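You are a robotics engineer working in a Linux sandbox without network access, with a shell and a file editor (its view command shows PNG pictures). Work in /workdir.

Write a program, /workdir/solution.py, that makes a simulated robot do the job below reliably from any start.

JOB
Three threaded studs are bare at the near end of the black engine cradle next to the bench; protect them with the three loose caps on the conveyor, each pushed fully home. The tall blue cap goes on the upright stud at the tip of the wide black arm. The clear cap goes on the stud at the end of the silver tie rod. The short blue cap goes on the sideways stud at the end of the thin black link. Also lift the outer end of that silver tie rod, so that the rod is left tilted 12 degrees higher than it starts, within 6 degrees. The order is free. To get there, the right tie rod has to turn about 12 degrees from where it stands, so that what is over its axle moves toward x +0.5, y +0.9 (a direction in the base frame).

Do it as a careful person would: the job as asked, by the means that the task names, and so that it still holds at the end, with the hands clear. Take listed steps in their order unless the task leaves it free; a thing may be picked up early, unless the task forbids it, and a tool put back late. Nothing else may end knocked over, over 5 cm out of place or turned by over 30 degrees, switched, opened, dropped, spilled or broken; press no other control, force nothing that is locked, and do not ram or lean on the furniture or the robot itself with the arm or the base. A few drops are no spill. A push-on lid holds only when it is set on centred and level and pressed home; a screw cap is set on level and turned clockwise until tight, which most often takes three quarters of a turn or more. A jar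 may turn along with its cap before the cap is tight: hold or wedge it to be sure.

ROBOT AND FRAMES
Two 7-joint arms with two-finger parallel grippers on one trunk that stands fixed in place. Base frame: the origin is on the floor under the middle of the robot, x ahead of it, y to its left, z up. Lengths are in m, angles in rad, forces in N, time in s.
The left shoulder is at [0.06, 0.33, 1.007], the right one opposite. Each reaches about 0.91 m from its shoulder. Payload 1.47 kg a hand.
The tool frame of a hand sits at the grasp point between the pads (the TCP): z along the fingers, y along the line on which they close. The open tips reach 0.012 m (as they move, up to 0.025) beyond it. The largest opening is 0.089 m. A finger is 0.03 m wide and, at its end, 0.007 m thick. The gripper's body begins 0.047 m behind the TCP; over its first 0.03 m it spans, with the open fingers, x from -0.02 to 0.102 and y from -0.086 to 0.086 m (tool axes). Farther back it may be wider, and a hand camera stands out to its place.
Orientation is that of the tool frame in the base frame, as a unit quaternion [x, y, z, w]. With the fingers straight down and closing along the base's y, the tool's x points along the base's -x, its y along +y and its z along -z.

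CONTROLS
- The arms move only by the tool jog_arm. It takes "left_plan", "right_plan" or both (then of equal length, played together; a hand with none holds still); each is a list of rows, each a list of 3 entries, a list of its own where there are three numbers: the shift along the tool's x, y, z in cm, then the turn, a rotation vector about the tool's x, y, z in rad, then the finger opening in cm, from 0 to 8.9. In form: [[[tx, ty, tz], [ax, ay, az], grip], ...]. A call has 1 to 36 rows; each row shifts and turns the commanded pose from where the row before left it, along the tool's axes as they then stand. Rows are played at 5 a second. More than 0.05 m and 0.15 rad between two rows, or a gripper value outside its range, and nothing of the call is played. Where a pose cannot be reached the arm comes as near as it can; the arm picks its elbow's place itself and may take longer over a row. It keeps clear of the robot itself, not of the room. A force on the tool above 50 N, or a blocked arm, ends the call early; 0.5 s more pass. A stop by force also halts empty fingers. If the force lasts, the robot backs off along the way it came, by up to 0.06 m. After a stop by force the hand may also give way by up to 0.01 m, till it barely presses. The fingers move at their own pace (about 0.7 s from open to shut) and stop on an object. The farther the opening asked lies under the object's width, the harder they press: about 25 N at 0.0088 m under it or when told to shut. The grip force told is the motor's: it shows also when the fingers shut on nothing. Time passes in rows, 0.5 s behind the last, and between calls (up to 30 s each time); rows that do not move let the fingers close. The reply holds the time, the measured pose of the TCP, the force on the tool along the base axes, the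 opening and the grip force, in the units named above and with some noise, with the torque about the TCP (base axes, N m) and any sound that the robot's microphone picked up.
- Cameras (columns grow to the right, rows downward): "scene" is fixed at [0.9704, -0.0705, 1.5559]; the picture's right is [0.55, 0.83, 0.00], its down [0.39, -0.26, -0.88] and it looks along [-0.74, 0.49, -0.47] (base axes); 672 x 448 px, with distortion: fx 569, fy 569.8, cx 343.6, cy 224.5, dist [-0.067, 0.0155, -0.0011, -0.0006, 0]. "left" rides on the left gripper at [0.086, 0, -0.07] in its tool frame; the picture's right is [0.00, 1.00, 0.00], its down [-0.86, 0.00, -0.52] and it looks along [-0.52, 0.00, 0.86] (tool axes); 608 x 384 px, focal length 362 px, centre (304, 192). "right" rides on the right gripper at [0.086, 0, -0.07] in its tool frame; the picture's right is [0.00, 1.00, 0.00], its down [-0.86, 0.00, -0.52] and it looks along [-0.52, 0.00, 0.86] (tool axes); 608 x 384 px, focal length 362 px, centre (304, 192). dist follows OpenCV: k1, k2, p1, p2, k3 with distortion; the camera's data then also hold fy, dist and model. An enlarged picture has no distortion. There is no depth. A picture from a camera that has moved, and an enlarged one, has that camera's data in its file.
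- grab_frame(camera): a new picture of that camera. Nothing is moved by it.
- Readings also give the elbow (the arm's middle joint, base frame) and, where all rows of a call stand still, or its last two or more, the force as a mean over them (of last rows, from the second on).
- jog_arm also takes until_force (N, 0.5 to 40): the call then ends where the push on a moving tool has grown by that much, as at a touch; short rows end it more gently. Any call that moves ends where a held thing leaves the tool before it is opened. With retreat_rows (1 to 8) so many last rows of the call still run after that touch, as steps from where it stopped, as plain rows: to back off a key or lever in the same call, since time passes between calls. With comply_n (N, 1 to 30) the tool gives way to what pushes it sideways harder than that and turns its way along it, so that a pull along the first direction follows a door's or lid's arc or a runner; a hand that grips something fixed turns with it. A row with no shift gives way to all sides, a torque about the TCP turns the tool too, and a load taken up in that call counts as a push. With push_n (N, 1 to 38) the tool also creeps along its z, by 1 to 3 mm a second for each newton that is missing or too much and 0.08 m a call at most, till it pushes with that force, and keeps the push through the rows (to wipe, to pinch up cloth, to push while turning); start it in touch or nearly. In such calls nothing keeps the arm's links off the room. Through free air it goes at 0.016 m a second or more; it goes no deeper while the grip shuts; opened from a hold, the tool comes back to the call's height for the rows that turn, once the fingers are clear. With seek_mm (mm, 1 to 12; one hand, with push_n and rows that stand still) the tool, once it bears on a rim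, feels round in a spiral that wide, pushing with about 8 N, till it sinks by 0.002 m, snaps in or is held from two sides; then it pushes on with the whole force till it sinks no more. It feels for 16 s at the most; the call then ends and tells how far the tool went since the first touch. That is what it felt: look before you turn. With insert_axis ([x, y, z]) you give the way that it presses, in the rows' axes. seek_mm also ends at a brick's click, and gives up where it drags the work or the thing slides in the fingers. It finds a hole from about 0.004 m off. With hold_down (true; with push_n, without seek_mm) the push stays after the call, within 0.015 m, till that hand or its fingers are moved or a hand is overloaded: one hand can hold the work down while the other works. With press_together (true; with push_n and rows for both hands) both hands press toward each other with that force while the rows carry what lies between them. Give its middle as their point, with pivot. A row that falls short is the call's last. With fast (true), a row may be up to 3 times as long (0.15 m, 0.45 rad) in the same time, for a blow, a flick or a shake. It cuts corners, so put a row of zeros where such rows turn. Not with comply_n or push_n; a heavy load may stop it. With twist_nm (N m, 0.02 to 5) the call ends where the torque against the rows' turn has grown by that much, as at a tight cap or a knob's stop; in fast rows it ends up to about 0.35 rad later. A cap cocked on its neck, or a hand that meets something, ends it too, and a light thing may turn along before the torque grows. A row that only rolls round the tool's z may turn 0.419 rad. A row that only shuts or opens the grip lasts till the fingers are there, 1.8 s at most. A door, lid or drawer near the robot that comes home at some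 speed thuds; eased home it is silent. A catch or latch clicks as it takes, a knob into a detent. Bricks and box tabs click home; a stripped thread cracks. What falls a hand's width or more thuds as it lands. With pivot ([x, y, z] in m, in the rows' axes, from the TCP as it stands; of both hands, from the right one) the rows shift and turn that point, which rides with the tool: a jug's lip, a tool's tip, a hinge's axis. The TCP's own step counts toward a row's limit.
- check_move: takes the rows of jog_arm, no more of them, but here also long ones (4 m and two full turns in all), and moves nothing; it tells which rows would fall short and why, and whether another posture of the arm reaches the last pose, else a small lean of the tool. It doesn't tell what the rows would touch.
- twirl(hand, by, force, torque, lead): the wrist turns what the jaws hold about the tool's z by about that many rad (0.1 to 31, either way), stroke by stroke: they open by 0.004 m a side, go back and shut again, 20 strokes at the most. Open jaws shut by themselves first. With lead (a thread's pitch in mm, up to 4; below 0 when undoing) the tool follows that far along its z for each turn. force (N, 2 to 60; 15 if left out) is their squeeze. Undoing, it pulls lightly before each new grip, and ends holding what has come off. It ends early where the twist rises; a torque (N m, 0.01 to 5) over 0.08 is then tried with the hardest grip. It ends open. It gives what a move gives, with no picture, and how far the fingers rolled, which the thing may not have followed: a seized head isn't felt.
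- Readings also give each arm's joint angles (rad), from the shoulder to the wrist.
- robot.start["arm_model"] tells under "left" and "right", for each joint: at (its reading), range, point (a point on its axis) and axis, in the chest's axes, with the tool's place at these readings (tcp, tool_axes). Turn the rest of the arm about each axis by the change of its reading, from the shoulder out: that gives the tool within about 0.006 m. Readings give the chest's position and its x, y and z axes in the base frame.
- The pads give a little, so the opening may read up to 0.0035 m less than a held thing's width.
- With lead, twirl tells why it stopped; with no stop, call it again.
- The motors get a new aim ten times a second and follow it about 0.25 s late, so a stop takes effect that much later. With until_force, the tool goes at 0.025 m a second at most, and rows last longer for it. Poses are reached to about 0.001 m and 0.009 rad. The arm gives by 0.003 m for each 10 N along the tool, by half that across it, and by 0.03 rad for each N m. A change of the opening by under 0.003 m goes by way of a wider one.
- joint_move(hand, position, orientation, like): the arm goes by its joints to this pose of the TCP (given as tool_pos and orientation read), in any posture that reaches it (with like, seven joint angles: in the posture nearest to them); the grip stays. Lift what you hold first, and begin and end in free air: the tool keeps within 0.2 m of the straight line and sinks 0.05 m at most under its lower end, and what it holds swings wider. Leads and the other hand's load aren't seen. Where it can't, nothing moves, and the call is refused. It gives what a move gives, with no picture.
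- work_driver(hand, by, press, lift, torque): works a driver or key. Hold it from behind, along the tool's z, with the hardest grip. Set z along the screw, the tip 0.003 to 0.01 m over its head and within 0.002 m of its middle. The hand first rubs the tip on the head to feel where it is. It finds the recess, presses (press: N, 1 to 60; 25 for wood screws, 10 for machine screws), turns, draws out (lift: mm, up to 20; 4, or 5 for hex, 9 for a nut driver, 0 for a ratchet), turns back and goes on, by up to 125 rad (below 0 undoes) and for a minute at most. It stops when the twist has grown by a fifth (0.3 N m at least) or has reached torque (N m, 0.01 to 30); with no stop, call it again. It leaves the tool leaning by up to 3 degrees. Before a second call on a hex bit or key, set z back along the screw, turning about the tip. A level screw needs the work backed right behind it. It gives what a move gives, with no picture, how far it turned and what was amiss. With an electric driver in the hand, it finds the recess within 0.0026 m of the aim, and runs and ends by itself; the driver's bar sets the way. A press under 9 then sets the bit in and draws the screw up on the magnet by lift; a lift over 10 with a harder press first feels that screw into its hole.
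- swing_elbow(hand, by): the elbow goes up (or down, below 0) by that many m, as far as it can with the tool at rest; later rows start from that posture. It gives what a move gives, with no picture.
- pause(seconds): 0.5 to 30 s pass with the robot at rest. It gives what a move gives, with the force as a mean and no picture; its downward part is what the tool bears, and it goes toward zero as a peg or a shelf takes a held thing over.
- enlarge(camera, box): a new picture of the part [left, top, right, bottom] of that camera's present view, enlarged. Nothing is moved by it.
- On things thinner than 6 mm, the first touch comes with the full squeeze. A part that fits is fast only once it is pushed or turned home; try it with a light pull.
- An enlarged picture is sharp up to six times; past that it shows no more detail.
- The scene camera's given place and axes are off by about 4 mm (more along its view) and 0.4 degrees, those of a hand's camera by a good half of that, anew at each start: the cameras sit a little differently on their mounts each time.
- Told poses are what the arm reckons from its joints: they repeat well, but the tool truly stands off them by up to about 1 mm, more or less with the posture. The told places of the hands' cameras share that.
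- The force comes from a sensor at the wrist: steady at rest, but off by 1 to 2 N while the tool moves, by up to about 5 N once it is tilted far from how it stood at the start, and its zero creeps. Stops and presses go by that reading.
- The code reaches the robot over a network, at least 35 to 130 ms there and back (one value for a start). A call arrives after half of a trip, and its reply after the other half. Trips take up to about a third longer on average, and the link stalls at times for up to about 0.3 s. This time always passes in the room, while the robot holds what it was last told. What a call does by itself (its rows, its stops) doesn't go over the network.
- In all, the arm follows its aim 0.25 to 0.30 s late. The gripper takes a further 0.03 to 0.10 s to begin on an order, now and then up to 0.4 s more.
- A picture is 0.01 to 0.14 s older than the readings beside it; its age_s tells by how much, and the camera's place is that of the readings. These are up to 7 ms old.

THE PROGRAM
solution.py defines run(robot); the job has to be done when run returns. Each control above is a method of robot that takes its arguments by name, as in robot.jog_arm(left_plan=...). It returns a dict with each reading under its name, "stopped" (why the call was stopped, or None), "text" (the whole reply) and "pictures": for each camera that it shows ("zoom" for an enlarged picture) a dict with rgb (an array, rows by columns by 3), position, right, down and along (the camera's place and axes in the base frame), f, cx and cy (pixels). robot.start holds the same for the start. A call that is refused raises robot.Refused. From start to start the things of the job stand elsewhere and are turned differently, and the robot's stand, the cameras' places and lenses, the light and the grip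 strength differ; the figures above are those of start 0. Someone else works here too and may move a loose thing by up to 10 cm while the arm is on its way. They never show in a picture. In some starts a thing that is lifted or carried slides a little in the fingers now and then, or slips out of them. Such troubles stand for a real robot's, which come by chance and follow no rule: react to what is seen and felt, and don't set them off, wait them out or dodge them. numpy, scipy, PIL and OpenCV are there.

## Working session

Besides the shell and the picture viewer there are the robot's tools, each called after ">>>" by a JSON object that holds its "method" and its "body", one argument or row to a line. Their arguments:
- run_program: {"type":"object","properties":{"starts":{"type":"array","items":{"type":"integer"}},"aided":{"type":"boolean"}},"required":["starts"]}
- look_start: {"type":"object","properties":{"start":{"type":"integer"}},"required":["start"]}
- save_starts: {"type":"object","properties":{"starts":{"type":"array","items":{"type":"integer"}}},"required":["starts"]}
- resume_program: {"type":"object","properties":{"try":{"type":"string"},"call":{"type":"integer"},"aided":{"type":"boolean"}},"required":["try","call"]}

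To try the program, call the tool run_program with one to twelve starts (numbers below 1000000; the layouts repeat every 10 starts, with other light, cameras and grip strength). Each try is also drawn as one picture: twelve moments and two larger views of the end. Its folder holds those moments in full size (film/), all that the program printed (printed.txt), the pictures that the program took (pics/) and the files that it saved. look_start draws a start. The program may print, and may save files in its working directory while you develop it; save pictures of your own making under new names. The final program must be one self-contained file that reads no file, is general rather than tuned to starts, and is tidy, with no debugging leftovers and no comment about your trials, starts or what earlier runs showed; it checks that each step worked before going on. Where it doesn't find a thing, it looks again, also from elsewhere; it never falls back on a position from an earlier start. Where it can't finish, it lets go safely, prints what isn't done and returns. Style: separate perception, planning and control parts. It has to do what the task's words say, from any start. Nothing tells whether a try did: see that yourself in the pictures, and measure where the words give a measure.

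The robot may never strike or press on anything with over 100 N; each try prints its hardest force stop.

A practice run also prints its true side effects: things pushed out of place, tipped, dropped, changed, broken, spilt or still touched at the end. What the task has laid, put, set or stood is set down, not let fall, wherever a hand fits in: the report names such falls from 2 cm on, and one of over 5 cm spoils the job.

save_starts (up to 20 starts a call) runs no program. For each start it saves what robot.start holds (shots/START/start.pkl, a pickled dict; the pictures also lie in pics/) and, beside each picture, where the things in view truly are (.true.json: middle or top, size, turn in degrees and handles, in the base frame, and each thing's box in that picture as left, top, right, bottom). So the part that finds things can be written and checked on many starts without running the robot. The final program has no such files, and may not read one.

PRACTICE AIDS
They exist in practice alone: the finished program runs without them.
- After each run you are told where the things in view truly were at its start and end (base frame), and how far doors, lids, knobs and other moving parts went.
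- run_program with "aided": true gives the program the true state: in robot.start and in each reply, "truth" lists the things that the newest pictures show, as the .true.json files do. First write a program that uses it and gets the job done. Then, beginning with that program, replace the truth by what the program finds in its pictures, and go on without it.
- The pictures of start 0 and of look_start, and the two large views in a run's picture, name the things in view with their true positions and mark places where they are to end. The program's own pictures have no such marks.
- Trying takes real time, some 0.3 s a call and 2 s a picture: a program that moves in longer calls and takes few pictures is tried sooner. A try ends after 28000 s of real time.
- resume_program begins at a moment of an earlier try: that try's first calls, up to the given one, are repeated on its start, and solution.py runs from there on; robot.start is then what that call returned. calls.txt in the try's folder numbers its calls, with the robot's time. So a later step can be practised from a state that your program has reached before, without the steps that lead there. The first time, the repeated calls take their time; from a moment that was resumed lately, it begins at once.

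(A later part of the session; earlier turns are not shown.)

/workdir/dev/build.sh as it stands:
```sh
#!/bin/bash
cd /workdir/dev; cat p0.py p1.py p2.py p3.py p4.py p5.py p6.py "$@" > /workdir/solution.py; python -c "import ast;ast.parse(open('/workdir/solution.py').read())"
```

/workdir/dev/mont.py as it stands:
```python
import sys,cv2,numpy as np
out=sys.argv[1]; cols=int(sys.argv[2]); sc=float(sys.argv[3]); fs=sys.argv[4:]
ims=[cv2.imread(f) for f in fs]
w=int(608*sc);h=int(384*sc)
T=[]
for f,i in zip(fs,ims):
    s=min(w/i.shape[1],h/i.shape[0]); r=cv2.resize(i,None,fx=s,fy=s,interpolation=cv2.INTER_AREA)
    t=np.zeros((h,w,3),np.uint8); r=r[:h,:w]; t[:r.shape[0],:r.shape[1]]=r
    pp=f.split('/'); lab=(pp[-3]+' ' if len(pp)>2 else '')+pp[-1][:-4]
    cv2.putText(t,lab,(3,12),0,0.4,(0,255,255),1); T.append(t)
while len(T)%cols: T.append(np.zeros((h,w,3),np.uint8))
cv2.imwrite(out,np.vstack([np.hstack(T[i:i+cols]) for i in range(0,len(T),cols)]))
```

View /tmp/link_a.png

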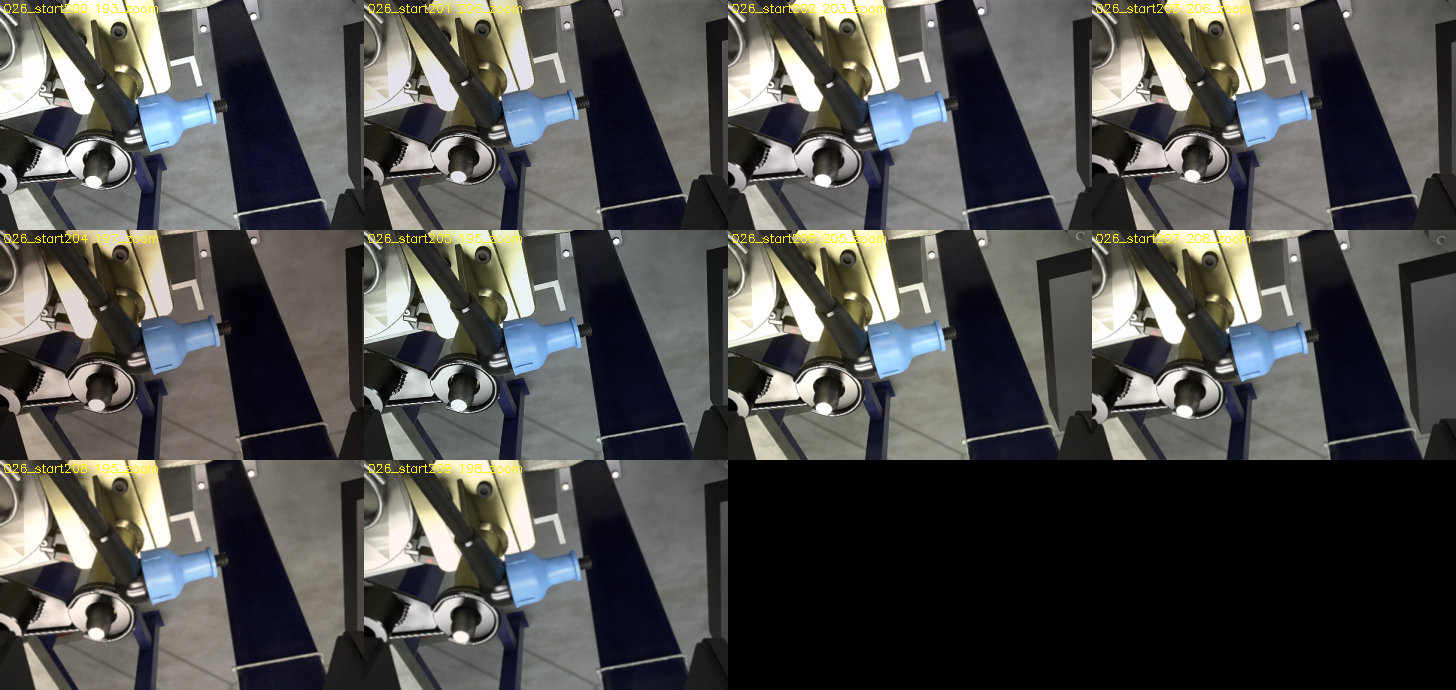

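View /tmp/link_b.png

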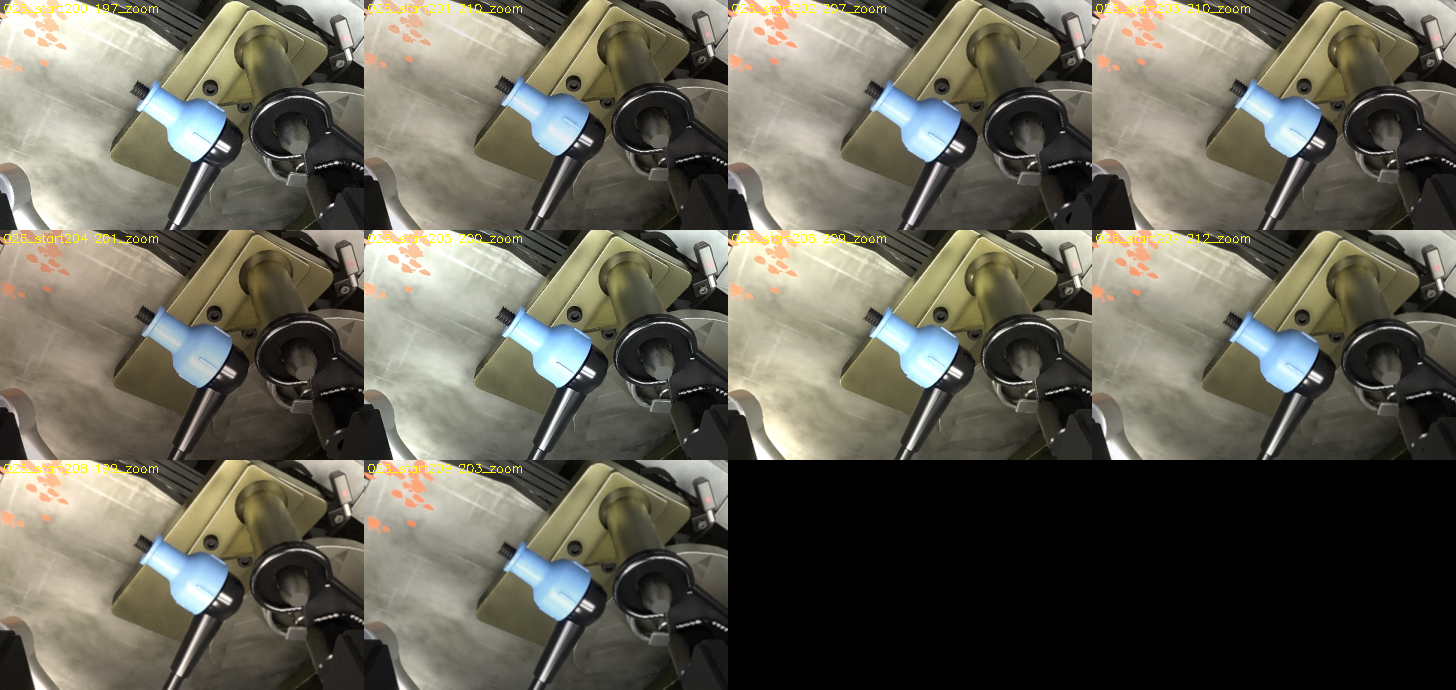

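>>> {"method": "run_program", "body": {
  "starts": [31410,48221,57732,66043,71954,83665,90476,123457,246808,555119,700013,912346]
}}

```text
start 31410: the program ran to its end; ended at 320 s after 185 calls; force stops 0; side effects: none; picture: runs/027_start31410/film.png
truly, at the start (base frame, m): right ball joint stud middle [0.575, 0.533, 1.043], turned to -0.0 degrees (shut -180.0, open 180.0); right tie rod stud middle [0.411, 0.598, 0.954], turned to 0.0 degrees (shut -180.0, open 180.0); right link stud middle [0.278, 0.683, 0.989], turned to 0.0 degrees (shut -180.0, open 180.0); right tie rod middle [0.443, 0.674, 0.98], turned to -0.1 degrees (shut 0.0, open 20.0); right stabiliser link middle [0.398, 0.704, 1.046], turned to -0.0 degrees (shut 0.0, open 70.0)
truly, at the end (base frame, m): right tie rod stud middle [0.401, 0.581, 1.0], turned to -0.0 degrees (shut -180.0, open 180.0); right link stud middle [0.278, 0.683, 0.989], turned to -0.0 degrees (shut -180.0, open 180.0); right tie rod middle [0.435, 0.659, 1.009], turned to 11.5 degrees (shut 0.0, open 20.0); tie rod cap middle [0.398, 0.567, 1.019], turned -23.0 degrees; ball joint cap middle [0.575, 0.533, 1.066], turned -90.0 degrees
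truly, parts that move: right ball joint stud turns from -180 (shut) to 180 (open) degrees: -0 at the start, -0 to -0 on the way, -0 at the end; right tie rod stud turns from -180 (shut) to 180 (open) degrees: 0 at the start, 0 to 0 on the way, -0 at the end; right link stud turns from -180 (shut) to 180 (open) degrees: 0 at the start, 0 to 0 on the way, -0 at the end; right tie rod turns from 0 (shut) to 20 (open) degrees: -0.1 at the start, -0.2 to 12.7 on the way, 11.5 at the end; right stabiliser link turns from 0 (shut) to 70 (open) degrees: -0 at the start, -0 to -0 on the way, -0 at the end; right control arm turns from 0 (shut) to 14 (open) degrees: -0.1 at the start, -0.1 to -0.1 on the way, -0.1 at the end
done: three caps are home, and the tie rod is 11.8 degrees higher

start 48221: the program ran to its end; ended at 377 s after 239 calls; force stops 0; side effects: none; picture: runs/027_start48221/film.png
truly, at the start (base frame, m): right ball joint stud middle [0.575, 0.533, 1.043], turned to -0.0 degrees (shut -180.0, open 180.0); right tie rod stud middle [0.411, 0.598, 0.954], turned to 0.0 degrees (shut -180.0, open 180.0); right link stud middle [0.278, 0.683, 0.989], turned to 0.0 degrees (shut -180.0, open 180.0); right tie rod middle [0.443, 0.674, 0.98], turned to -0.1 degrees (shut 0.0, open 20.0); right stabiliser link middle [0.398, 0.704, 1.046], turned to -0.0 degrees (shut 0.0, open 70.0)
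truly, at the end (base frame, m): right tie rod stud middle [0.402, 0.582, 0.994], turned to -0.0 degrees (shut -180.0, open 180.0); right link stud middle [0.278, 0.683, 0.989], turned to 0.0 degrees (shut -180.0, open 180.0); right tie rod middle [0.436, 0.661, 1.005], turned to 10.1 degrees (shut 0.0, open 20.0); ball joint cap middle [0.575, 0.533, 1.066], turned -90.0 degrees; tie rod cap middle [0.398, 0.569, 1.013], turned -30.0 degrees
truly, parts that move: right ball joint stud turns from -180 (shut) to 180 (open) degrees: -0 at the start, -0 to -0 on the way, -0 at the end; right tie rod stud turns from -180 (shut) to 180 (open) degrees: 0 at the start, 0 to 0 on the way, -0 at the end; right link stud turns from -180 (shut) to 180 (open) degrees: 0 at the start, 0 to 0 on the way, 0 at the end; right tie rod turns from 0 (shut) to 20 (open) degrees: -0.1 at the start, -0.2 to 12.9 on the way, 10.1 at the end; right stabiliser link turns from 0 (shut) to 70 (open) degrees: -0 at the start, -0 to -0 on the way, -0 at the end; right control arm turns from 0 (shut) to 14 (open) degrees: -0.1 at the start, -0.1 to -0.1 on the way, -0.1 at the end
done: three caps are home, and the tie rod is 10.5 degrees higher

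start 57732: the program ran to its end; ended at 313 s after 179 calls; force stops 0; side effects: none; picture: runs/027_start57732/film.png
truly, at the start (base frame, m): right ball joint stud middle [0.575, 0.533, 1.043], turned to -0.0 degrees (shut -180.0, open 180.0); right tie rod stud middle [0.411, 0.598, 0.954], turned to 0.0 degrees (shut -180.0, open 180.0); right link stud middle [0.278, 0.683, 0.989], turned to 0.0 degrees (shut -180.0, open 180.0); right tie rod middle [0.443, 0.674, 0.98], turned to -0.1 degrees (shut 0.0, open 20.0)
truly, at the end (base frame, m): right tie rod stud middle [0.401, 0.58, 1.002], turned to -0.0 degrees (shut -180.0, open 180.0); right link stud middle [0.278, 0.683, 0.989], turned to 0.0 degrees (shut -180.0, open 180.0); right tie rod middle [0.435, 0.659, 1.01], turned to 11.9 degrees (shut 0.0, open 20.0); tie rod cap middle [0.398, 0.567, 1.021], turned -29.0 degrees; ball joint cap middle [0.575, 0.533, 1.066], turned -112.0 degrees
truly, parts that move: right ball joint stud turns from -180 (shut) to 180 (open) degrees: -0 at the start, -0 to -0 on the way, -0 at the end; right tie rod stud turns from -180 (shut) to 180 (open) degrees: 0 at the start, 0 to 0 on the way, -0 at the end; right link stud turns from -180 (shut) to 180 (open) degrees: 0 at the start, 0 to 0 on the way, 0 at the end; right tie rod turns from 0 (shut) to 20 (open) degrees: -0.1 at the start, -0.2 to 12.8 on the way, 11.9 at the end; right stabiliser link turns from 0 (shut) to 70 (open) degrees: -0 at the start, -0 to -0 on the way, -0 at the end; right control arm turns from 0 (shut) to 14 (open) degrees: -0.1 at the start, -0.1 to -0.1 on the way, -0.1 at the end
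done: three caps are home, and the tie rod is 12.1 degrees higher

start 66043: the program ran to its end; ended at 310 s after 172 calls; force stops 0; side effects: none; picture: runs/027_start66043/film.png
truly, at the start (base frame, m): right ball joint stud middle [0.575, 0.533, 1.043], turned to -0.0 degrees (shut -180.0, open 180.0); right tie rod stud middle [0.411, 0.598, 0.954], turned to 0.0 degrees (shut -180.0, open 180.0); right link stud middle [0.278, 0.683, 0.989], turned to 0.0 degrees (shut -180.0, open 180.0); right tie rod middle [0.443, 0.674, 0.98], turned to -0.1 degrees (shut 0.0, open 20.0); sheet clip lever middle [-0.003, 0.674, 1.341], turned to -0.0 degrees (shut 0.0, open 20.0)
truly, at the end (base frame, m): right tie rod stud middle [0.401, 0.58, 1.002], turned to -0.0 degrees (shut -180.0, open 180.0); right link stud middle [0.278, 0.683, 0.989], turned to 0.0 degrees (shut -180.0, open 180.0); right tie rod middle [0.434, 0.659, 1.01], turned to 11.9 degrees (shut 0.0, open 20.0); tie rod cap middle [0.397, 0.567, 1.022], turned -23.0 degrees; ball joint cap middle [0.575, 0.533, 1.066], turned -90.0 degrees
truly, parts that move: right ball joint stud turns from -180 (shut) to 180 (open) degrees: -0 at the start, -0 to -0 on the way, 0 at the end; right tie rod stud turns from -180 (shut) to 180 (open) degrees: 0 at the start, 0 to 0 on the way, -0 at the end; right link stud turns from -180 (shut) to 180 (open) degrees: 0 at the start, 0 to 0 on the way, 0 at the end; right tie rod turns from 0 (shut) to 20 (open) degrees: -0.1 at the start, -0.2 to 12.9 on the way, 11.9 at the end; sheet clip lever turns from 0 (shut) to 20 (open) degrees: -0 at the start, -0 to -0 on the way, -0 at the end; right stabiliser link turns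 from 0 (shut) to 70 (open) degrees: -0 at the start, -0 to -0 on the way, 0 at the end; right control arm turns from 0 (shut) to 14 (open) degrees: -0.1 at the start, -0.1 to -0.1 on the way, -0.1 at the end
done: three caps are home, and the tie rod is 12.3 degrees higher

start 71954: the program ran to its end; ended at 310 s after 185 calls; force stops 0; side effects: none; picture: runs/027_start71954/film.png
truly, at the start (base frame, m): right ball joint stud middle [0.575, 0.533, 1.043], turned to -0.0 degrees (shut -180.0, open 180.0); right tie rod stud middle [0.411, 0.598, 0.954], turned to 0.0 degrees (shut -180.0, open 180.0); right link stud middle [0.278, 0.683, 0.989], turned to 0.0 degrees (shut -180.0, open 180.0); right tie rod middle [0.443, 0.674, 0.98], turned to -0.1 degrees (shut 0.0, open 20.0); right stabiliser link middle [0.398, 0.704, 1.046], turned to -0.0 degrees (shut 0.0, open 70.0); sheet clip lever middle [-0.003, 0.674, 1.341], turned to -0.0 degrees (shut 0.0, open 20.0)
truly, at the end (base frame, m): right tie rod stud middle [0.401, 0.581, 1.0], turned to -0.0 degrees (shut -180.0, open 180.0); right link stud middle [0.278, 0.683, 0.989], turned to -0.0 degrees (shut -180.0, open 180.0); right tie rod middle [0.435, 0.659, 1.009], turned to 11.6 degrees (shut 0.0, open 20.0); tie rod cap middle [0.398, 0.567, 1.02], turned -22.0 degrees; ball joint cap middle [0.575, 0.533, 1.066], turned -90.0 degrees
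truly, parts that move: right ball joint stud turns from -180 (shut) to 180 (open) degrees: -0 at the start, -0 to -0 on the way, 0 at the end; right tie rod stud turns from -180 (shut) to 180 (open) degrees: 0 at the start, 0 to 0 on the way, -0 at the end; right link stud turns from -180 (shut) to 180 (open) degrees: 0 at the start, 0 to 0 on the way, -0 at the end; right tie rod turns from 0 (shut) to 20 (open) degrees: -0.1 at the start, -0.2 to 12.9 on the way, 11.6 at the end; right stabiliser link turns from 0 (shut) to 70 (open) degrees: -0 at the start, -0 to -0 on the way, -0 at the end; sheet clip lever turns from 0 (shut) to 20 (open) degrees: -0 at the start, -0 to -0 on the way, -0 at the end; right control arm turns from 0 (shut) to 14 (open) degrees: -0.1 at the start, -0.1 to -0.1 on the way, -0.1 at the end
done: three caps are home, and the tie rod is 12.0 degrees higher

start 83665: the program ran to its end; ended at 304 s after 180 calls; force stops 0; side effects: none; picture: runs/027_start83665/film.png
truly, at the start (base frame, m): right ball joint stud middle [0.575, 0.533, 1.043], turned to -0.0 degrees (shut -180.0, open 180.0); right tie rod stud middle [0.411, 0.598, 0.954], turned to 0.0 degrees (shut -180.0, open 180.0); right link stud middle [0.278, 0.683, 0.989], turned to 0.0 degrees (shut -180.0, open 180.0); right tie rod middle [0.443, 0.674, 0.98], turned to -0.1 degrees (shut 0.0, open 20.0); right stabiliser link middle [0.398, 0.704, 1.046], turned to -0.0 degrees (shut 0.0, open 70.0); sheet clip lever middle [-0.003, 0.674, 1.341], turned to -0.0 degrees (shut 0.0, open 20.0)
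truly, at the end (base frame, m): right tie rod stud middle [0.401, 0.58, 1.001], turned to -0.0 degrees (shut -180.0, open 180.0); right link stud middle [0.278, 0.683, 0.989], turned to -0.0 degrees (shut -180.0, open 180.0); right tie rod middle [0.435, 0.659, 1.009], turned to 11.7 degrees (shut 0.0, open 20.0); tie rod cap middle [0.398, 0.567, 1.02], turned -22.0 degrees; ball joint cap middle [0.575, 0.533, 1.066], turned -90.0 degrees
truly, parts that move: right ball joint stud turns from -180 (shut) to 180 (open) degrees: -0 at the start, -0 to -0 on the way, 0 at the end; right tie rod stud turns from -180 (shut) to 180 (open) degrees: 0 at the start, 0 to 0 on the way, -0 at the end; right link stud turns from -180 (shut) to 180 (open) degrees: 0 at the start, 0 to 0 on the way, -0 at the end; right tie rod turns from 0 (shut) to 20 (open) degrees: -0.1 at the start, -0.2 to 12.7 on the way, 11.7 at the end; right stabiliser link turns from 0 (shut) to 70 (open) degrees: -0 at the start, -0 to -0 on the way, 0 at the end; sheet clip lever turns from 0 (shut) to 20 (open) degrees: -0 at the start, -0 to -0 on the way, -0 at the end; right control arm turns from 0 (shut) to 14 (open) degrees: -0.1 at the start, -0.1 to -0.1 on the way, -0.1 at the end
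done: three caps are home, and the tie rod is 12.0 degrees higher

start 90476: the program ran to its end; ended at 316 s after 188 calls; force stops 0; side effects: none; picture: runs/027_start90476/film.png
truly, at the start (base frame, m): right ball joint stud middle [0.575, 0.483, 1.043], turned to -0.0 degrees (shut -180.0, open 180.0); right tie rod stud middle [0.411, 0.548, 0.954], turned to 0.0 degrees (shut -180.0, open 180.0); right link stud middle [0.278, 0.633, 0.989], turned to 0.0 degrees (shut -180.0, open 180.0); right tie rod middle [0.443, 0.624, 0.98], turned to -0.1 degrees (shut 0.0, open 20.0); right stabiliser link middle [0.398, 0.654, 1.046], turned to -0.0 degrees (shut 0.0, open 70.0); right control arm middle [0.564, 0.675, 1.018], turned to -0.1 degrees (shut 0.0, open 14.0)
truly, at the end (base frame, m): right tie rod stud middle [0.4, 0.531, 1.001], turned to -0.0 degrees (shut -180.0, open 180.0); right link stud middle [0.278, 0.633, 0.989], turned to -0.0 degrees (shut -180.0, open 180.0); right tie rod middle [0.434, 0.609, 1.009], turned to 11.7 degrees (shut 0.0, open 20.0); tie rod cap middle [0.397, 0.517, 1.02], turned -29.0 degrees; ball joint cap middle [0.575, 0.483, 1.066], turned -100.0 degrees
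truly, parts that move: right ball joint stud turns from -180 (shut) to 180 (open) degrees: -0 at the start, -0 to -0 on the way, -0 at the end; right tie rod stud turns from -180 (shut) to 180 (open) degrees: 0 at the start, 0 to 0 on the way, -0 at the end; right link stud turns from -180 (shut) to 180 (open) degrees: 0 at the start, 0 to 0 on the way, -0 at the end; right tie rod turns from 0 (shut) to 20 (open) degrees: -0.1 at the start, -0.2 to 12.8 on the way, 11.7 at the end; right stabiliser link turns from 0 (shut) to 70 (open) degrees: -0 at the start, -0 to -0 on the way, -0 at the end; right control arm turns from 0 (shut) to 14 (open) degrees: -0.1 at the start, -0.1 to -0.1 on the way, -0.1 at the end
done: three caps are home, and the tie rod is 12.0 degrees higher

start 123457: the program ran to its end; ended at 303 s after 180 calls; force stops 0; side effects: none; picture: runs/027_start123457/film.png
truly, at the start (base frame, m): right ball joint stud middle [0.575, 0.483, 1.043], turned to -0.0 degrees (shut -180.0, open 180.0); right tie rod stud middle [0.411, 0.548, 0.954], turned to 0.0 degrees (shut -180.0, open 180.0); right link stud middle [0.278, 0.633, 0.989], turned to 0.0 degrees (shut -180.0, open 180.0); right tie rod middle [0.443, 0.624, 0.98], turned to -0.1 degrees (shut 0.0, open 20.0); right stabiliser link middle [0.398, 0.654, 1.046], turned to -0.0 degrees (shut 0.0, open 70.0)
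truly, at the end (base frame, m): right tie rod stud middle [0.4, 0.53, 1.003], turned to -0.0 degrees (shut -180.0, open 180.0); right link stud middle [0.278, 0.633, 0.989], turned to -0.0 degrees (shut -180.0, open 180.0); right tie rod middle [0.434, 0.608, 1.011], turned to 12.3 degrees (shut 0.0, open 20.0); tie rod cap middle [0.397, 0.517, 1.023], turned -22.0 degrees; ball joint cap middle [0.575, 0.483, 1.066], turned -90.0 degrees
truly, parts that move: right ball joint stud turns from -180 (shut) to 180 (open) degrees: -0 at the start, -0 to -0 on the way, 0 at the end; right tie rod stud turns from -180 (shut) to 180 (open) degrees: 0 at the start, 0 to 0 on the way, -0 at the end; right link stud turns from -180 (shut) to 180 (open) degrees: 0 at the start, 0 to 0 on the way, -0 at the end; right tie rod turns from 0 (shut) to 20 (open) degrees: -0.1 at the start, -0.2 to 13 on the way, 12.3 at the end; right stabiliser link turns from 0 (shut) to 70 (open) degrees: -0 at the start, -0 to -0 on the way, 0 at the end; right control arm turns from 0 (shut) to 14 (open) degrees: -0.1 at the start, -0.1 to -0.1 on the way, -0.1 at the end
done: three caps are home, and the tie rod is 12.7 degrees higher

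start 246808: the program ran to its end; ended at 309 s after 173 calls; force stops 0; side effects: none; picture: runs/027_start246808/film.png
truly, at the start (base frame, m): right ball joint stud middle [0.575, 0.533, 1.043], turned to -0.0 degrees (shut -180.0, open 180.0); right tie rod stud middle [0.411, 0.598, 0.954], turned to 0.0 degrees (shut -180.0, open 180.0); right link stud middle [0.278, 0.683, 0.989], turned to 0.0 degrees (shut -180.0, open 180.0); right tie rod middle [0.443, 0.674, 0.98], turned to -0.1 degrees (shut 0.0, open 20.0); sheet clip lever middle [-0.003, 0.674, 1.341], turned to -0.0 degrees (shut 0.0, open 20.0)
truly, at the end (base frame, m): right tie rod stud middle [0.401, 0.58, 1.002], turned to -0.0 degrees (shut -180.0, open 180.0); right link stud middle [0.278, 0.683, 0.989], turned to 0.0 degrees (shut -180.0, open 180.0); right tie rod middle [0.434, 0.659, 1.01], turned to 12.0 degrees (shut 0.0, open 20.0); tie rod cap middle [0.397, 0.567, 1.022], turned -29.0 degrees; ball joint cap middle [0.575, 0.533, 1.066], turned -77.0 degrees
truly, parts that move: right ball joint stud turns from -180 (shut) to 180 (open) degrees: -0 at the start, -0 to -0 on the way, 0 at the end; right tie rod stud turns from -180 (shut) to 180 (open) degrees: 0 at the start, 0 to 0 on the way, -0 at the end; right link stud turns from -180 (shut) to 180 (open) degrees: 0 at the start, 0 to 0 on the way, 0 at the end; right tie rod turns from 0 (shut) to 20 (open) degrees: -0.1 at the start, -0.2 to 12.6 on the way, 12 at the end; sheet clip lever turns from 0 (shut) to 20 (open) degrees: -0 at the start, -0 to -0 on the way, -0 at the end; right stabiliser link turns from 0 (shut) to 70 (open) degrees: -0 at the start, -0 to -0 on the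 way, 0 at the end; right control arm turns from 0 (shut) to 14 (open) degrees: -0.1 at the start, -0.1 to -0.1 on the way, -0.1 at the end
done: three caps are home, and the tie rod is 12.4 degrees higher

start 555119: the program ran to its end; ended at 304 s after 178 calls; force stops 0; side effects: none; picture: runs/027_start555119/film.png
truly, at the start (base frame, m): right ball joint stud middle [0.575, 0.533, 1.043], turned to -0.0 degrees (shut -180.0, open 180.0); right tie rod stud middle [0.411, 0.598, 0.954], turned to 0.0 degrees (shut -180.0, open 180.0); right link stud middle [0.278, 0.683, 0.989], turned to 0.0 degrees (shut -180.0, open 180.0); right tie rod middle [0.443, 0.674, 0.98], turned to -0.1 degrees (shut 0.0, open 20.0)
truly, at the end (base frame, m): right tie rod stud middle [0.401, 0.58, 1.001], turned to -0.0 degrees (shut -180.0, open 180.0); right link stud middle [0.278, 0.683, 0.989], turned to 0.0 degrees (shut -180.0, open 180.0); right tie rod middle [0.434, 0.659, 1.01], turned to 11.8 degrees (shut 0.0, open 20.0); tie rod cap middle [0.397, 0.567, 1.021], turned -29.0 degrees; ball joint cap middle [0.575, 0.533, 1.066], turned -81.0 degrees
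truly, parts that move: right ball joint stud turns from -180 (shut) to 180 (open) degrees: -0 at the start, -0 to -0 on the way, 0 at the end; right tie rod stud turns from -180 (shut) to 180 (open) degrees: 0 at the start, 0 to 0 on the way, -0 at the end; right link stud turns from -180 (shut) to 180 (open) degrees: 0 at the start, 0 to 0 on the way, 0 at the end; right tie rod turns from 0 (shut) to 20 (open) degrees: -0.1 at the start, -0.2 to 12.7 on the way, 11.8 at the end; right stabiliser link turns from 0 (shut) to 70 (open) degrees: -0 at the start, -0 to -0 on the way, -0 at the end; right control arm turns from 0 (shut) to 14 (open) degrees: -0.1 at the start, -0.1 to -0.1 on the way, -0.1 at the end
done: three caps are home, and the tie rod is 12.2 degrees higher

start 700013: the program ran to its end; ended at 305 s after 180 calls; force stops 0; side effects: none; picture: runs/027_start700013/film.png
truly, at the start (base frame, m): right ball joint stud middle [0.575, 0.533, 1.043], turned to -0.0 degrees (shut -180.0, open 180.0); right tie rod stud middle [0.411, 0.598, 0.954], turned to 0.0 degrees (shut -180.0, open 180.0); right link stud middle [0.278, 0.683, 0.989], turned to 0.0 degrees (shut -180.0, open 180.0); right tie rod middle [0.443, 0.674, 0.98], turned to -0.1 degrees (shut 0.0, open 20.0); right stabiliser link middle [0.398, 0.704, 1.046], turned to -0.0 degrees (shut 0.0, open 70.0)
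truly, at the end (base frame, m): right tie rod stud middle [0.401, 0.58, 1.002], turned to -0.0 degrees (shut -180.0, open 180.0); right link stud middle [0.278, 0.683, 0.989], turned to -0.0 degrees (shut -180.0, open 180.0); right tie rod middle [0.434, 0.659, 1.01], turned to 11.9 degrees (shut 0.0, open 20.0); tie rod cap middle [0.397, 0.567, 1.021], turned -22.0 degrees; ball joint cap middle [0.575, 0.533, 1.066], turned -90.0 degrees
truly, parts that move: right ball joint stud turns from -180 (shut) to 180 (open) degrees: -0 at the start, -0 to -0 on the way, -0 at the end; right tie rod stud turns from -180 (shut) to 180 (open) degrees: 0 at the start, 0 to 0 on the way, -0 at the end; right link stud turns from -180 (shut) to 180 (open) degrees: 0 at the start, 0 to 0 on the way, -0 at the end; right tie rod turns from 0 (shut) to 20 (open) degrees: -0.1 at the start, -0.2 to 12.9 on the way, 11.9 at the end; right stabiliser link turns from 0 (shut) to 70 (open) degrees: -0 at the start, -0 to -0 on the way, -0 at the end; right control arm turns from 0 (shut) to 14 (open) degrees: -0.1 at the start, -0.1 to -0.1 on the way, -0.1 at the end
done: three caps are home, and the tie rod is 12.3 degrees higher

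start 912346: the program ran to its end; ended at 315 s after 189 calls; force stops 0; side effects: none; picture: runs/027_start912346/film.png
truly, at the start (base frame, m): right ball joint stud middle [0.575, 0.483, 1.043], turned to -0.0 degrees (shut -180.0, open 180.0); right tie rod stud middle [0.411, 0.548, 0.954], turned to 0.0 degrees (shut -180.0, open 180.0); right link stud middle [0.278, 0.633, 0.989], turned to 0.0 degrees (shut -180.0, open 180.0); right tie rod middle [0.443, 0.624, 0.98], turned to -0.1 degrees (shut 0.0, open 20.0); right stabiliser link middle [0.398, 0.654, 1.046], turned to -0.0 degrees (shut 0.0, open 70.0)
truly, at the end (base frame, m): right tie rod stud middle [0.402, 0.53, 1.001], turned to -0.0 degrees (shut -180.0, open 180.0); right link stud middle [0.278, 0.633, 0.989], turned to 0.0 degrees (shut -180.0, open 180.0); right tie rod middle [0.435, 0.608, 1.01], turned to 11.8 degrees (shut 0.0, open 20.0); tie rod cap middle [0.399, 0.517, 1.021], turned -22.0 degrees; ball joint cap middle [0.575, 0.483, 1.066], turned -90.0 degrees
truly, parts that move: right ball joint stud turns from -180 (shut) to 180 (open) degrees: -0 at the start, -0 to -0 on the way, -0 at the end; right tie rod stud turns from -180 (shut) to 180 (open) degrees: 0 at the start, 0 to 0 on the way, -0 at the end; right link stud turns from -180 (shut) to 180 (open) degrees: 0 at the start, 0 to 0 on the way, 0 at the end; right tie rod turns from 0 (shut) to 20 (open) degrees: -0.1 at the start, -0.2 to 12.8 on the way, 11.8 at the end; right stabiliser link turns from 0 (shut) to 70 (open) degrees: -0 at the start, -0 to -0 on the way, -0 at the end; right control arm turns from 0 (shut) to 14 (open) degrees: -0.1 at the start, -0.1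 to -0.1 on the way, -0.1 at the end
done: three caps are home, and the tie rod is 12.2 degrees higher
```

```bash
cd /workdir; cat runs/027_start48221/printed.txt; awk '{printf "%s:%s:%s  ", $1,$2,substr($4,1,4)} END{print ""}' runs/027_start48221/calls.txt | fold -w 220; ls runs/027_start48221/pics | grep png | tr '\n' ' '; python dev/mont.py /tmp/m.png 6 0.42 $(ls runs/027_start48221/pics/*.png | tail -36)
```

```text
done: three caps are home, and the tie rod is 10.5 degrees higher
1:1.8:jog_  2:7.9:join  3:7.9:grab  4:10.2:join  5:12.3:join  6:12.3:grab  7:21.7:join  8:22.8:jog_  9:22.9:enla  10:23.7:jog_  11:29.2:join  12:30.2:jog_  13:30.2:enla  14:31.3:jog_  15:33.2:join  16:33.2:enla  17:38.7:
join  18:38.7:enla  19:40.9:join  20:42.7:jog_  21:42.7:enla  22:43.8:jog_  23:46.5:join  24:47.5:jog_  25:47.6:enla  26:48.7:jog_  27:50.9:join  28:52.1:join  29:53.3:jog_  30:53.3:enla  31:54.6:jog_  32:58.8:join  33:5
9.8:jog_  34:59.9:enla  35:61.0:jog_  36:65.9:join  37:66.9:jog_  38:67.0:enla  39:68.0:jog_  40:74.5:join  41:75.5:jog_  42:75.6:enla  43:84.6:jog_  44:88.3:join  45:90.1:jog_  46:90.2:grab  47:91.0:jog_  48:92.5:join  
49:92.6:grab  50:94.9:join  51:95.0:grab  52:112.0:jog_  53:113.3:join  54:114.5:jog_  55:114.6:enla  56:115.9:jog_  57:117.0:paus  58:119.2:jog_  59:120.4:jog_  60:121.8:jog_  61:121.9:enla  62:125.8:jog_  63:128.6:join
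  64:130.2:jog_  65:130.4:enla  66:133.8:jog_  67:134.8:paus  68:139.2:jog_  69:140.3:paus  70:141.5:jog_  71:142.7:jog_  72:143.9:jog_  73:144.9:jog_  74:146.9:join  75:147.9:jog_  76:148.0:enla  77:149.0:jog_  78:151.8
:join  79:153.6:jog_  80:153.7:enla  81:155.1:jog_  82:156.3:jog_  83:161.4:join  84:162.8:jog_  85:164.0:jog_  86:165.0:paus  87:167.2:jog_  88:168.4:jog_  89:171.4:jog_  90:172.7:jog_  91:174.7:jog_  92:175.9:jog_  93:
177.1:jog_  94:178.5:jog_  95:181.6:join  96:182.4:jog_  97:182.5:enla  98:183.5:jog_  99:186.2:join  100:187.0:jog_  101:187.1:enla  102:188.6:jog_  103:189.4:jog_  104:191.4:join  105:193.6:jog_  106:193.6:enla  107:19
5.0:jog_  108:196.1:paus  109:198.3:jog_  110:199.5:jog_  111:201.1:jog_  112:201.2:enla  113:204.9:jog_  114:206.7:join  115:207.9:jog_  116:208.0:enla  117:210.4:jog_  118:211.4:paus  119:214.0:jog_  120:215.1:paus  12
1:215.9:jog_  122:216.9:paus  123:218.6:jog_  124:219.8:jog_  125:221.0:jog_  126:222.6:join  127:224.8:jog_  128:224.9:enla  129:225.9:jog_  130:227.0:paus  131:229.2:jog_  132:230.4:jog_  133:231.8:jog_  134:231.9:enla
  135:235.3:jog_  136:240.4:join  137:242.2:jog_  138:242.2:enla  139:244.1:jog_  140:245.2:paus  141:248.1:jog_  142:249.2:paus  143:250.2:jog_  144:251.4:jog_  145:252.5:paus  146:253.5:jog_  147:254.6:jog_  148:255.6:
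paus  149:256.6:jog_  150:257.7:paus  151:258.7:jog_  152:259.9:jog_  153:261.0:paus  154:262.0:jog_  155:263.1:paus  156:264.1:jog_  157:265.2:paus  158:266.2:jog_  159:267.3:jog_  160:268.4:paus  161:269.4:jog_  162:27
0.5:jog_  163:271.6:paus  164:272.6:jog_  165:273.7:jog_  166:274.8:paus  167:275.8:jog_  168:277.6:jog_  169:277.6:enla  170:279.3:jog_  171:279.4:enla  172:281.2:jog_  173:282.2:paus  174:285.6:jog_  175:286.6:paus  17
6:287.6:jog_  177:288.8:jog_  178:289.9:paus  179:290.9:jog_  180:292.0:jog_  181:293.1:paus  182:294.1:jog_  183:295.2:jog_  184:296.3:paus  185:297.3:jog_  186:298.4:jog_  187:299.5:paus  188:300.5:jog_  189:301.6:jog_
  190:302.7:paus  191:303.7:jog_  192:304.7:jog_  193:305.8:paus  194:306.8:jog_  195:308.0:jog_  196:309.1:paus  197:310.1:jog_  198:311.2:jog_  199:312.2:paus  200:313.2:jog_  201:314.4:jog_  202:315.4:paus  203:316.4:
jog_  204:318.2:jog_  205:318.3:enla  206:320.1:jog_  207:321.1:jog_  208:322.1:paus  209:325.7:jog_  210:326.8:paus  211:328.0:jog_  212:329.2:jog_  213:330.4:jog_  214:332.1:jog_  215:334.6:join  216:336.2:jog_  217:33
6.2:enla  218:337.1:jog_  219:342.6:join  220:343.5:jog_  221:343.5:enla  222:346.3:jog_  223:350.1:join  224:351.0:jog_  225:351.1:enla  226:351.9:jog_  227:354.8:join  228:355.6:jog_  229:355.7:enla  230:358.8:jog_  23
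1:362.1:join  232:363.2:jog_  233:363.3:enla  234:364.4:jog_  235:369.3:join  236:370.5:jog_  237:370.6:enla  238:373.0:jog_  239:376.7:join  
000_left.png 000_right.png 000_scene.png 004_left.png 007_left.png 011_zoom.png 016_zoom.png 019_zoom.png 022_zoom.png 025_zoom.png 030_zoom.png 036_zoom.png 041_zoom.png 046_zoom.png 051_zoom.png 057_left.png 060_left.png 062_left.png 067_zoom.png 074_zoom.png 079_zoom.png 092_zoom.png 097_zoom.png 117_zoom.png 121_zoom.png 127_zoom.png 133_zoom.png 138_zoom.png 151_zoom.png 158_zoom.png 163_zoom.png 196_zoom.png 198_zoom.png 235_zoom.png 248_zoom.png 252_zoom.png 256_zoom.png 261_zoom.png 265_zoom.png 269_zoom.png 
```

View /tmp/m.png

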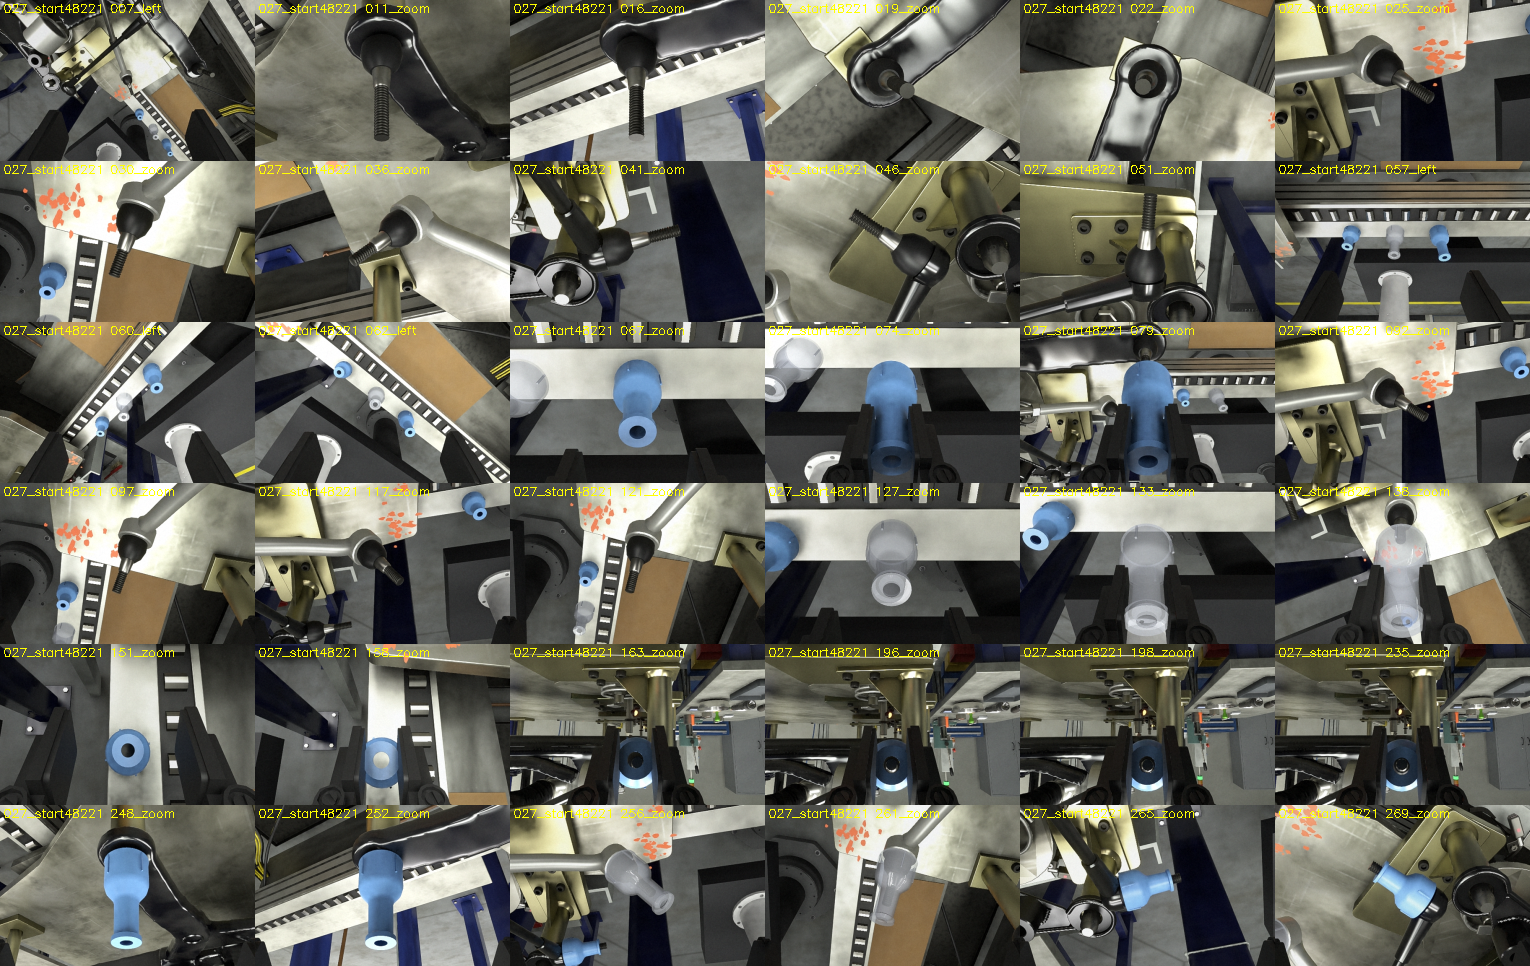

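```bash
cd /workdir; cat dev/dbg.py; cat dev/st.py | head -40; dev/build.sh dbg.py
```

```text
# ---- dev logging ----
import time as _time, pickle as _pickle, functools as _ft
np.set_printoptions(precision=4, suppress=True, linewidth=200)
_LOG = open('log.txt', 'w'); _JLOG = open('joints.txt', 'w'); _N = [0, 0.0]; _VIEWS = []
def _log(*a):
    print(*a, file=_LOG); _LOG.flush()
_call = Hand.call
def _call2(self, control, **kw):
    rep = _call(self, control, **kw); _N[0] += 1; _N[1] = rep.get('t', _N[1])
    if control in ('jog_arm', 'joint_move', 'pause'):
        print(_N[0]+1, control, *rep['left_joint angles'], *kw.get('like', []), file=_JLOG, flush=True)
        tr = [t['name'][0]+str(t['centre']).replace(' ','')+str(t.get('tilt')) if 'cap' in t['name'] else t['now'] for t in rep.get('truth', []) if 'cap' in t['name'] or t['name'] == 'right tie rod']
        _log(f"  {_N[0]+1} t{_N[1]} {control[:5]}{len(kw.get('left_plan', []))}{'u' if 'until_force' in kw else ''}", self.pose.p, 'F', self.force, 'w', self.opening,
             np.round(rep['left_joint angles'], 1) if control == 'joint_move' else '', rep.get('heard', ''), (rep['stopped'] or '')[:60], *tr)
    else:
        _log(f"  {_N[0]+1} t{_N[1]} {control}", rep.get('heard', ''))
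    return rep
Hand.call = _call2
_look = Hand.look
def _look2(self, *a, **k):
    v = _look(self, *a, **k); v.n = _N[0] + 1; v.tool = self.pose; v.opening = self.opening; return v
Hand.look = _look2
_fit = Camera.fit; _FITS = []
def _fit2(self, bodies, *a, **k):
    r = _fit(self, bodies, *a, **k)
    for b in bodies: _FITS.append((b, self.mount))
    return r
Camera.fit = _fit2
def _show(x):
    if isinstance(x, Solid): return f"{x.origin} {x.axis.round(3)}"
    if isinstance(x, Cradle): return f"{x.pose.p} {np.degrees(x.heading):.2f} " + ' '.join(_show(s) for s in x.studs.values())
    return str(x)
_REC = []
def _wrap(name):
    f = globals()[name]
    def g(*a, **k):
        _FITS.clear(); t0 = _time.time(); r = f(*a, **k)
        cap = next((x.name for x in a if isinstance(x, Cap)), '')
        cr = next((x for x in a if isinstance(x, Cradle)), None)
        _log('SEE', name, cap, _show(r), 'sup', [round(b.support, 2) for b, _ in (_FITS[:3] if name == 'measure_cradle' else _FITS)], f"lift {np.degrees(cr.rod_lift):.1f}" if cr else '', f"{_time.time()-t0:.1f}s")
        if name == 'measure_cradle': _log('    mount', a[0].mount.p * 1000, np.degrees(rotvec(a[0].mount.R)))
        fits = _FITS[:3] if name == 'measure_cradle' else sorted(_FITS, key=lambda x: -x[0].support)[:1]
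        for b, m in fits:
            for v in b.views:
                c = v.told @ m
                _REC.append((name, cap, v.n, v.project(c, b.outline(v, c.p)[0])[0].astype(np.float32), b.support, (v.tool.p, v.tool.R, v.opening, m.p, m.R)))
        _pickle.dump(_REC, open('fits.pkl', 'wb'))
        return r
    globals()[name] = g
for _n in [n for n in list(globals()) if n.startswith(('locate_', 'measure_', 'confirm_')) and n != 'locate_standing_caps']: _wrap(_n)
def _wrapm(name):
    f = getattr(Job, name)
    def g(self, *a, **k):
        _log('JOB', name, *[getattr(x, 'name', '') for x in a])
        try: return f(self, *a, **k)
        except Setback as e:
            _log('SETBACK', name, e); raise
    setattr(Job, name, g)
for _n in vars(Job).copy():
    if not _n.startswith('_') and callable(getattr(Job, _n)) and _n not in ('travel', 'views', 'stud_views', 'neighbours', 'look_at_held'): _wrapm(_n)
import sys,re,numpy as np
for d in sys.argv[1:]:
    L=open(d+'/log.txt').read().splitlines()
    last={}
    for l in L:
        for m in re.finditer(r'\b([stb])\[([-\d.,]+)\](\d+)',l): last[m[1]]=m[2]+'/'+m[3]
    sup={}
    for l in L:
        if l.startswith('SEE'):
            n=l.split()[1]; s=eval(re.search(r'sup (\[.*?\])',l)[1])
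            if not s: continue
            v=min(s) if n=='measure_cradle' else max(s)
            k=n.replace('measure_','m').replace('locate_','l').replace('_cap','')[:7]
            sup[k]=min(sup.get(k,9),v)
    held=[]
    for l in L:
        m=re.match(r'SEE measure_held_cap (\w+).*?\[(.*?)\] \[(.*?)\]',l)
        if m:
            a=np.array(m[3].split(),float); held.append(m[1][0]+str(round(np.degrees(np.arctan2(a[0],-a[2])-(0.87 if m[1]=='short' else 0)))))
    ev=[l[8:60] for l in L if l.startswith('SETBACK')]+[w for l in L for w in ('thud','pop') if w in l]+[l[4:40] for l in L if l.startswith('SEE') and ' None ' in l]
    print(d[5:],'snaps',sum('snap' in l and not l.startswith('SET') for l in L),last.get('s',''),' '.join(f'{k}{v:.2f}'.replace('0.','.') for k,v in sup.items()),' '.join(held),ev or '')
```

>>> {"method": "run_program", "body": {
  "starts": [48221],
  "aided": true
}}

```text
start 48221: the program ran to its end; ended at 304 s after 176 calls; force stops 0; side effects: none; picture: runs/028_start48221/film.png
truly, at the start (base frame, m): right ball joint stud middle [0.575, 0.533, 1.043], turned to -0.0 degrees (shut -180.0, open 180.0); right tie rod stud middle [0.411, 0.598, 0.954], turned to 0.0 degrees (shut -180.0, open 180.0); right link stud middle [0.278, 0.683, 0.989], turned to 0.0 degrees (shut -180.0, open 180.0); right tie rod middle [0.443, 0.674, 0.98], turned to -0.1 degrees (shut 0.0, open 20.0); right stabiliser link middle [0.398, 0.704, 1.046], turned to -0.0 degrees (shut 0.0, open 70.0)
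truly, at the end (base frame, m): right tie rod stud middle [0.401, 0.58, 1.002], turned to -0.0 degrees (shut -180.0, open 180.0); right link stud middle [0.278, 0.683, 0.989], turned to 0.0 degrees (shut -180.0, open 180.0); right tie rod middle [0.434, 0.659, 1.01], turned to 12.0 degrees (shut 0.0, open 20.0); tie rod cap middle [0.397, 0.567, 1.022], turned -22.0 degrees; ball joint cap middle [0.575, 0.533, 1.066], turned -100.0 degrees
truly, parts that move: right ball joint stud turns from -180 (shut) to 180 (open) degrees: -0 at the start, -0 to -0 on the way, -0 at the end; right tie rod stud turns from -180 (shut) to 180 (open) degrees: 0 at the start, 0 to 0 on the way, -0 at the end; right link stud turns from -180 (shut) to 180 (open) degrees: 0 at the start, 0 to 0 on the way, 0 at the end; right tie rod turns from 0 (shut) to 20 (open) degrees: -0.1 at the start, -0.2 to 12.8 on the way, 12 at the end; right stabiliser link turns from 0 (shut) to 70 (open) degrees: -0 at the start, -0 to -0 on the way, 0 at the end; right control arm turns from 0 (shut) to 14 (open) degrees: -0.1 at the start, -0.1 to -0.1 on the way, -0.1 at the end
done: three caps are home, and the tie rod is 12.4 degrees higher
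```

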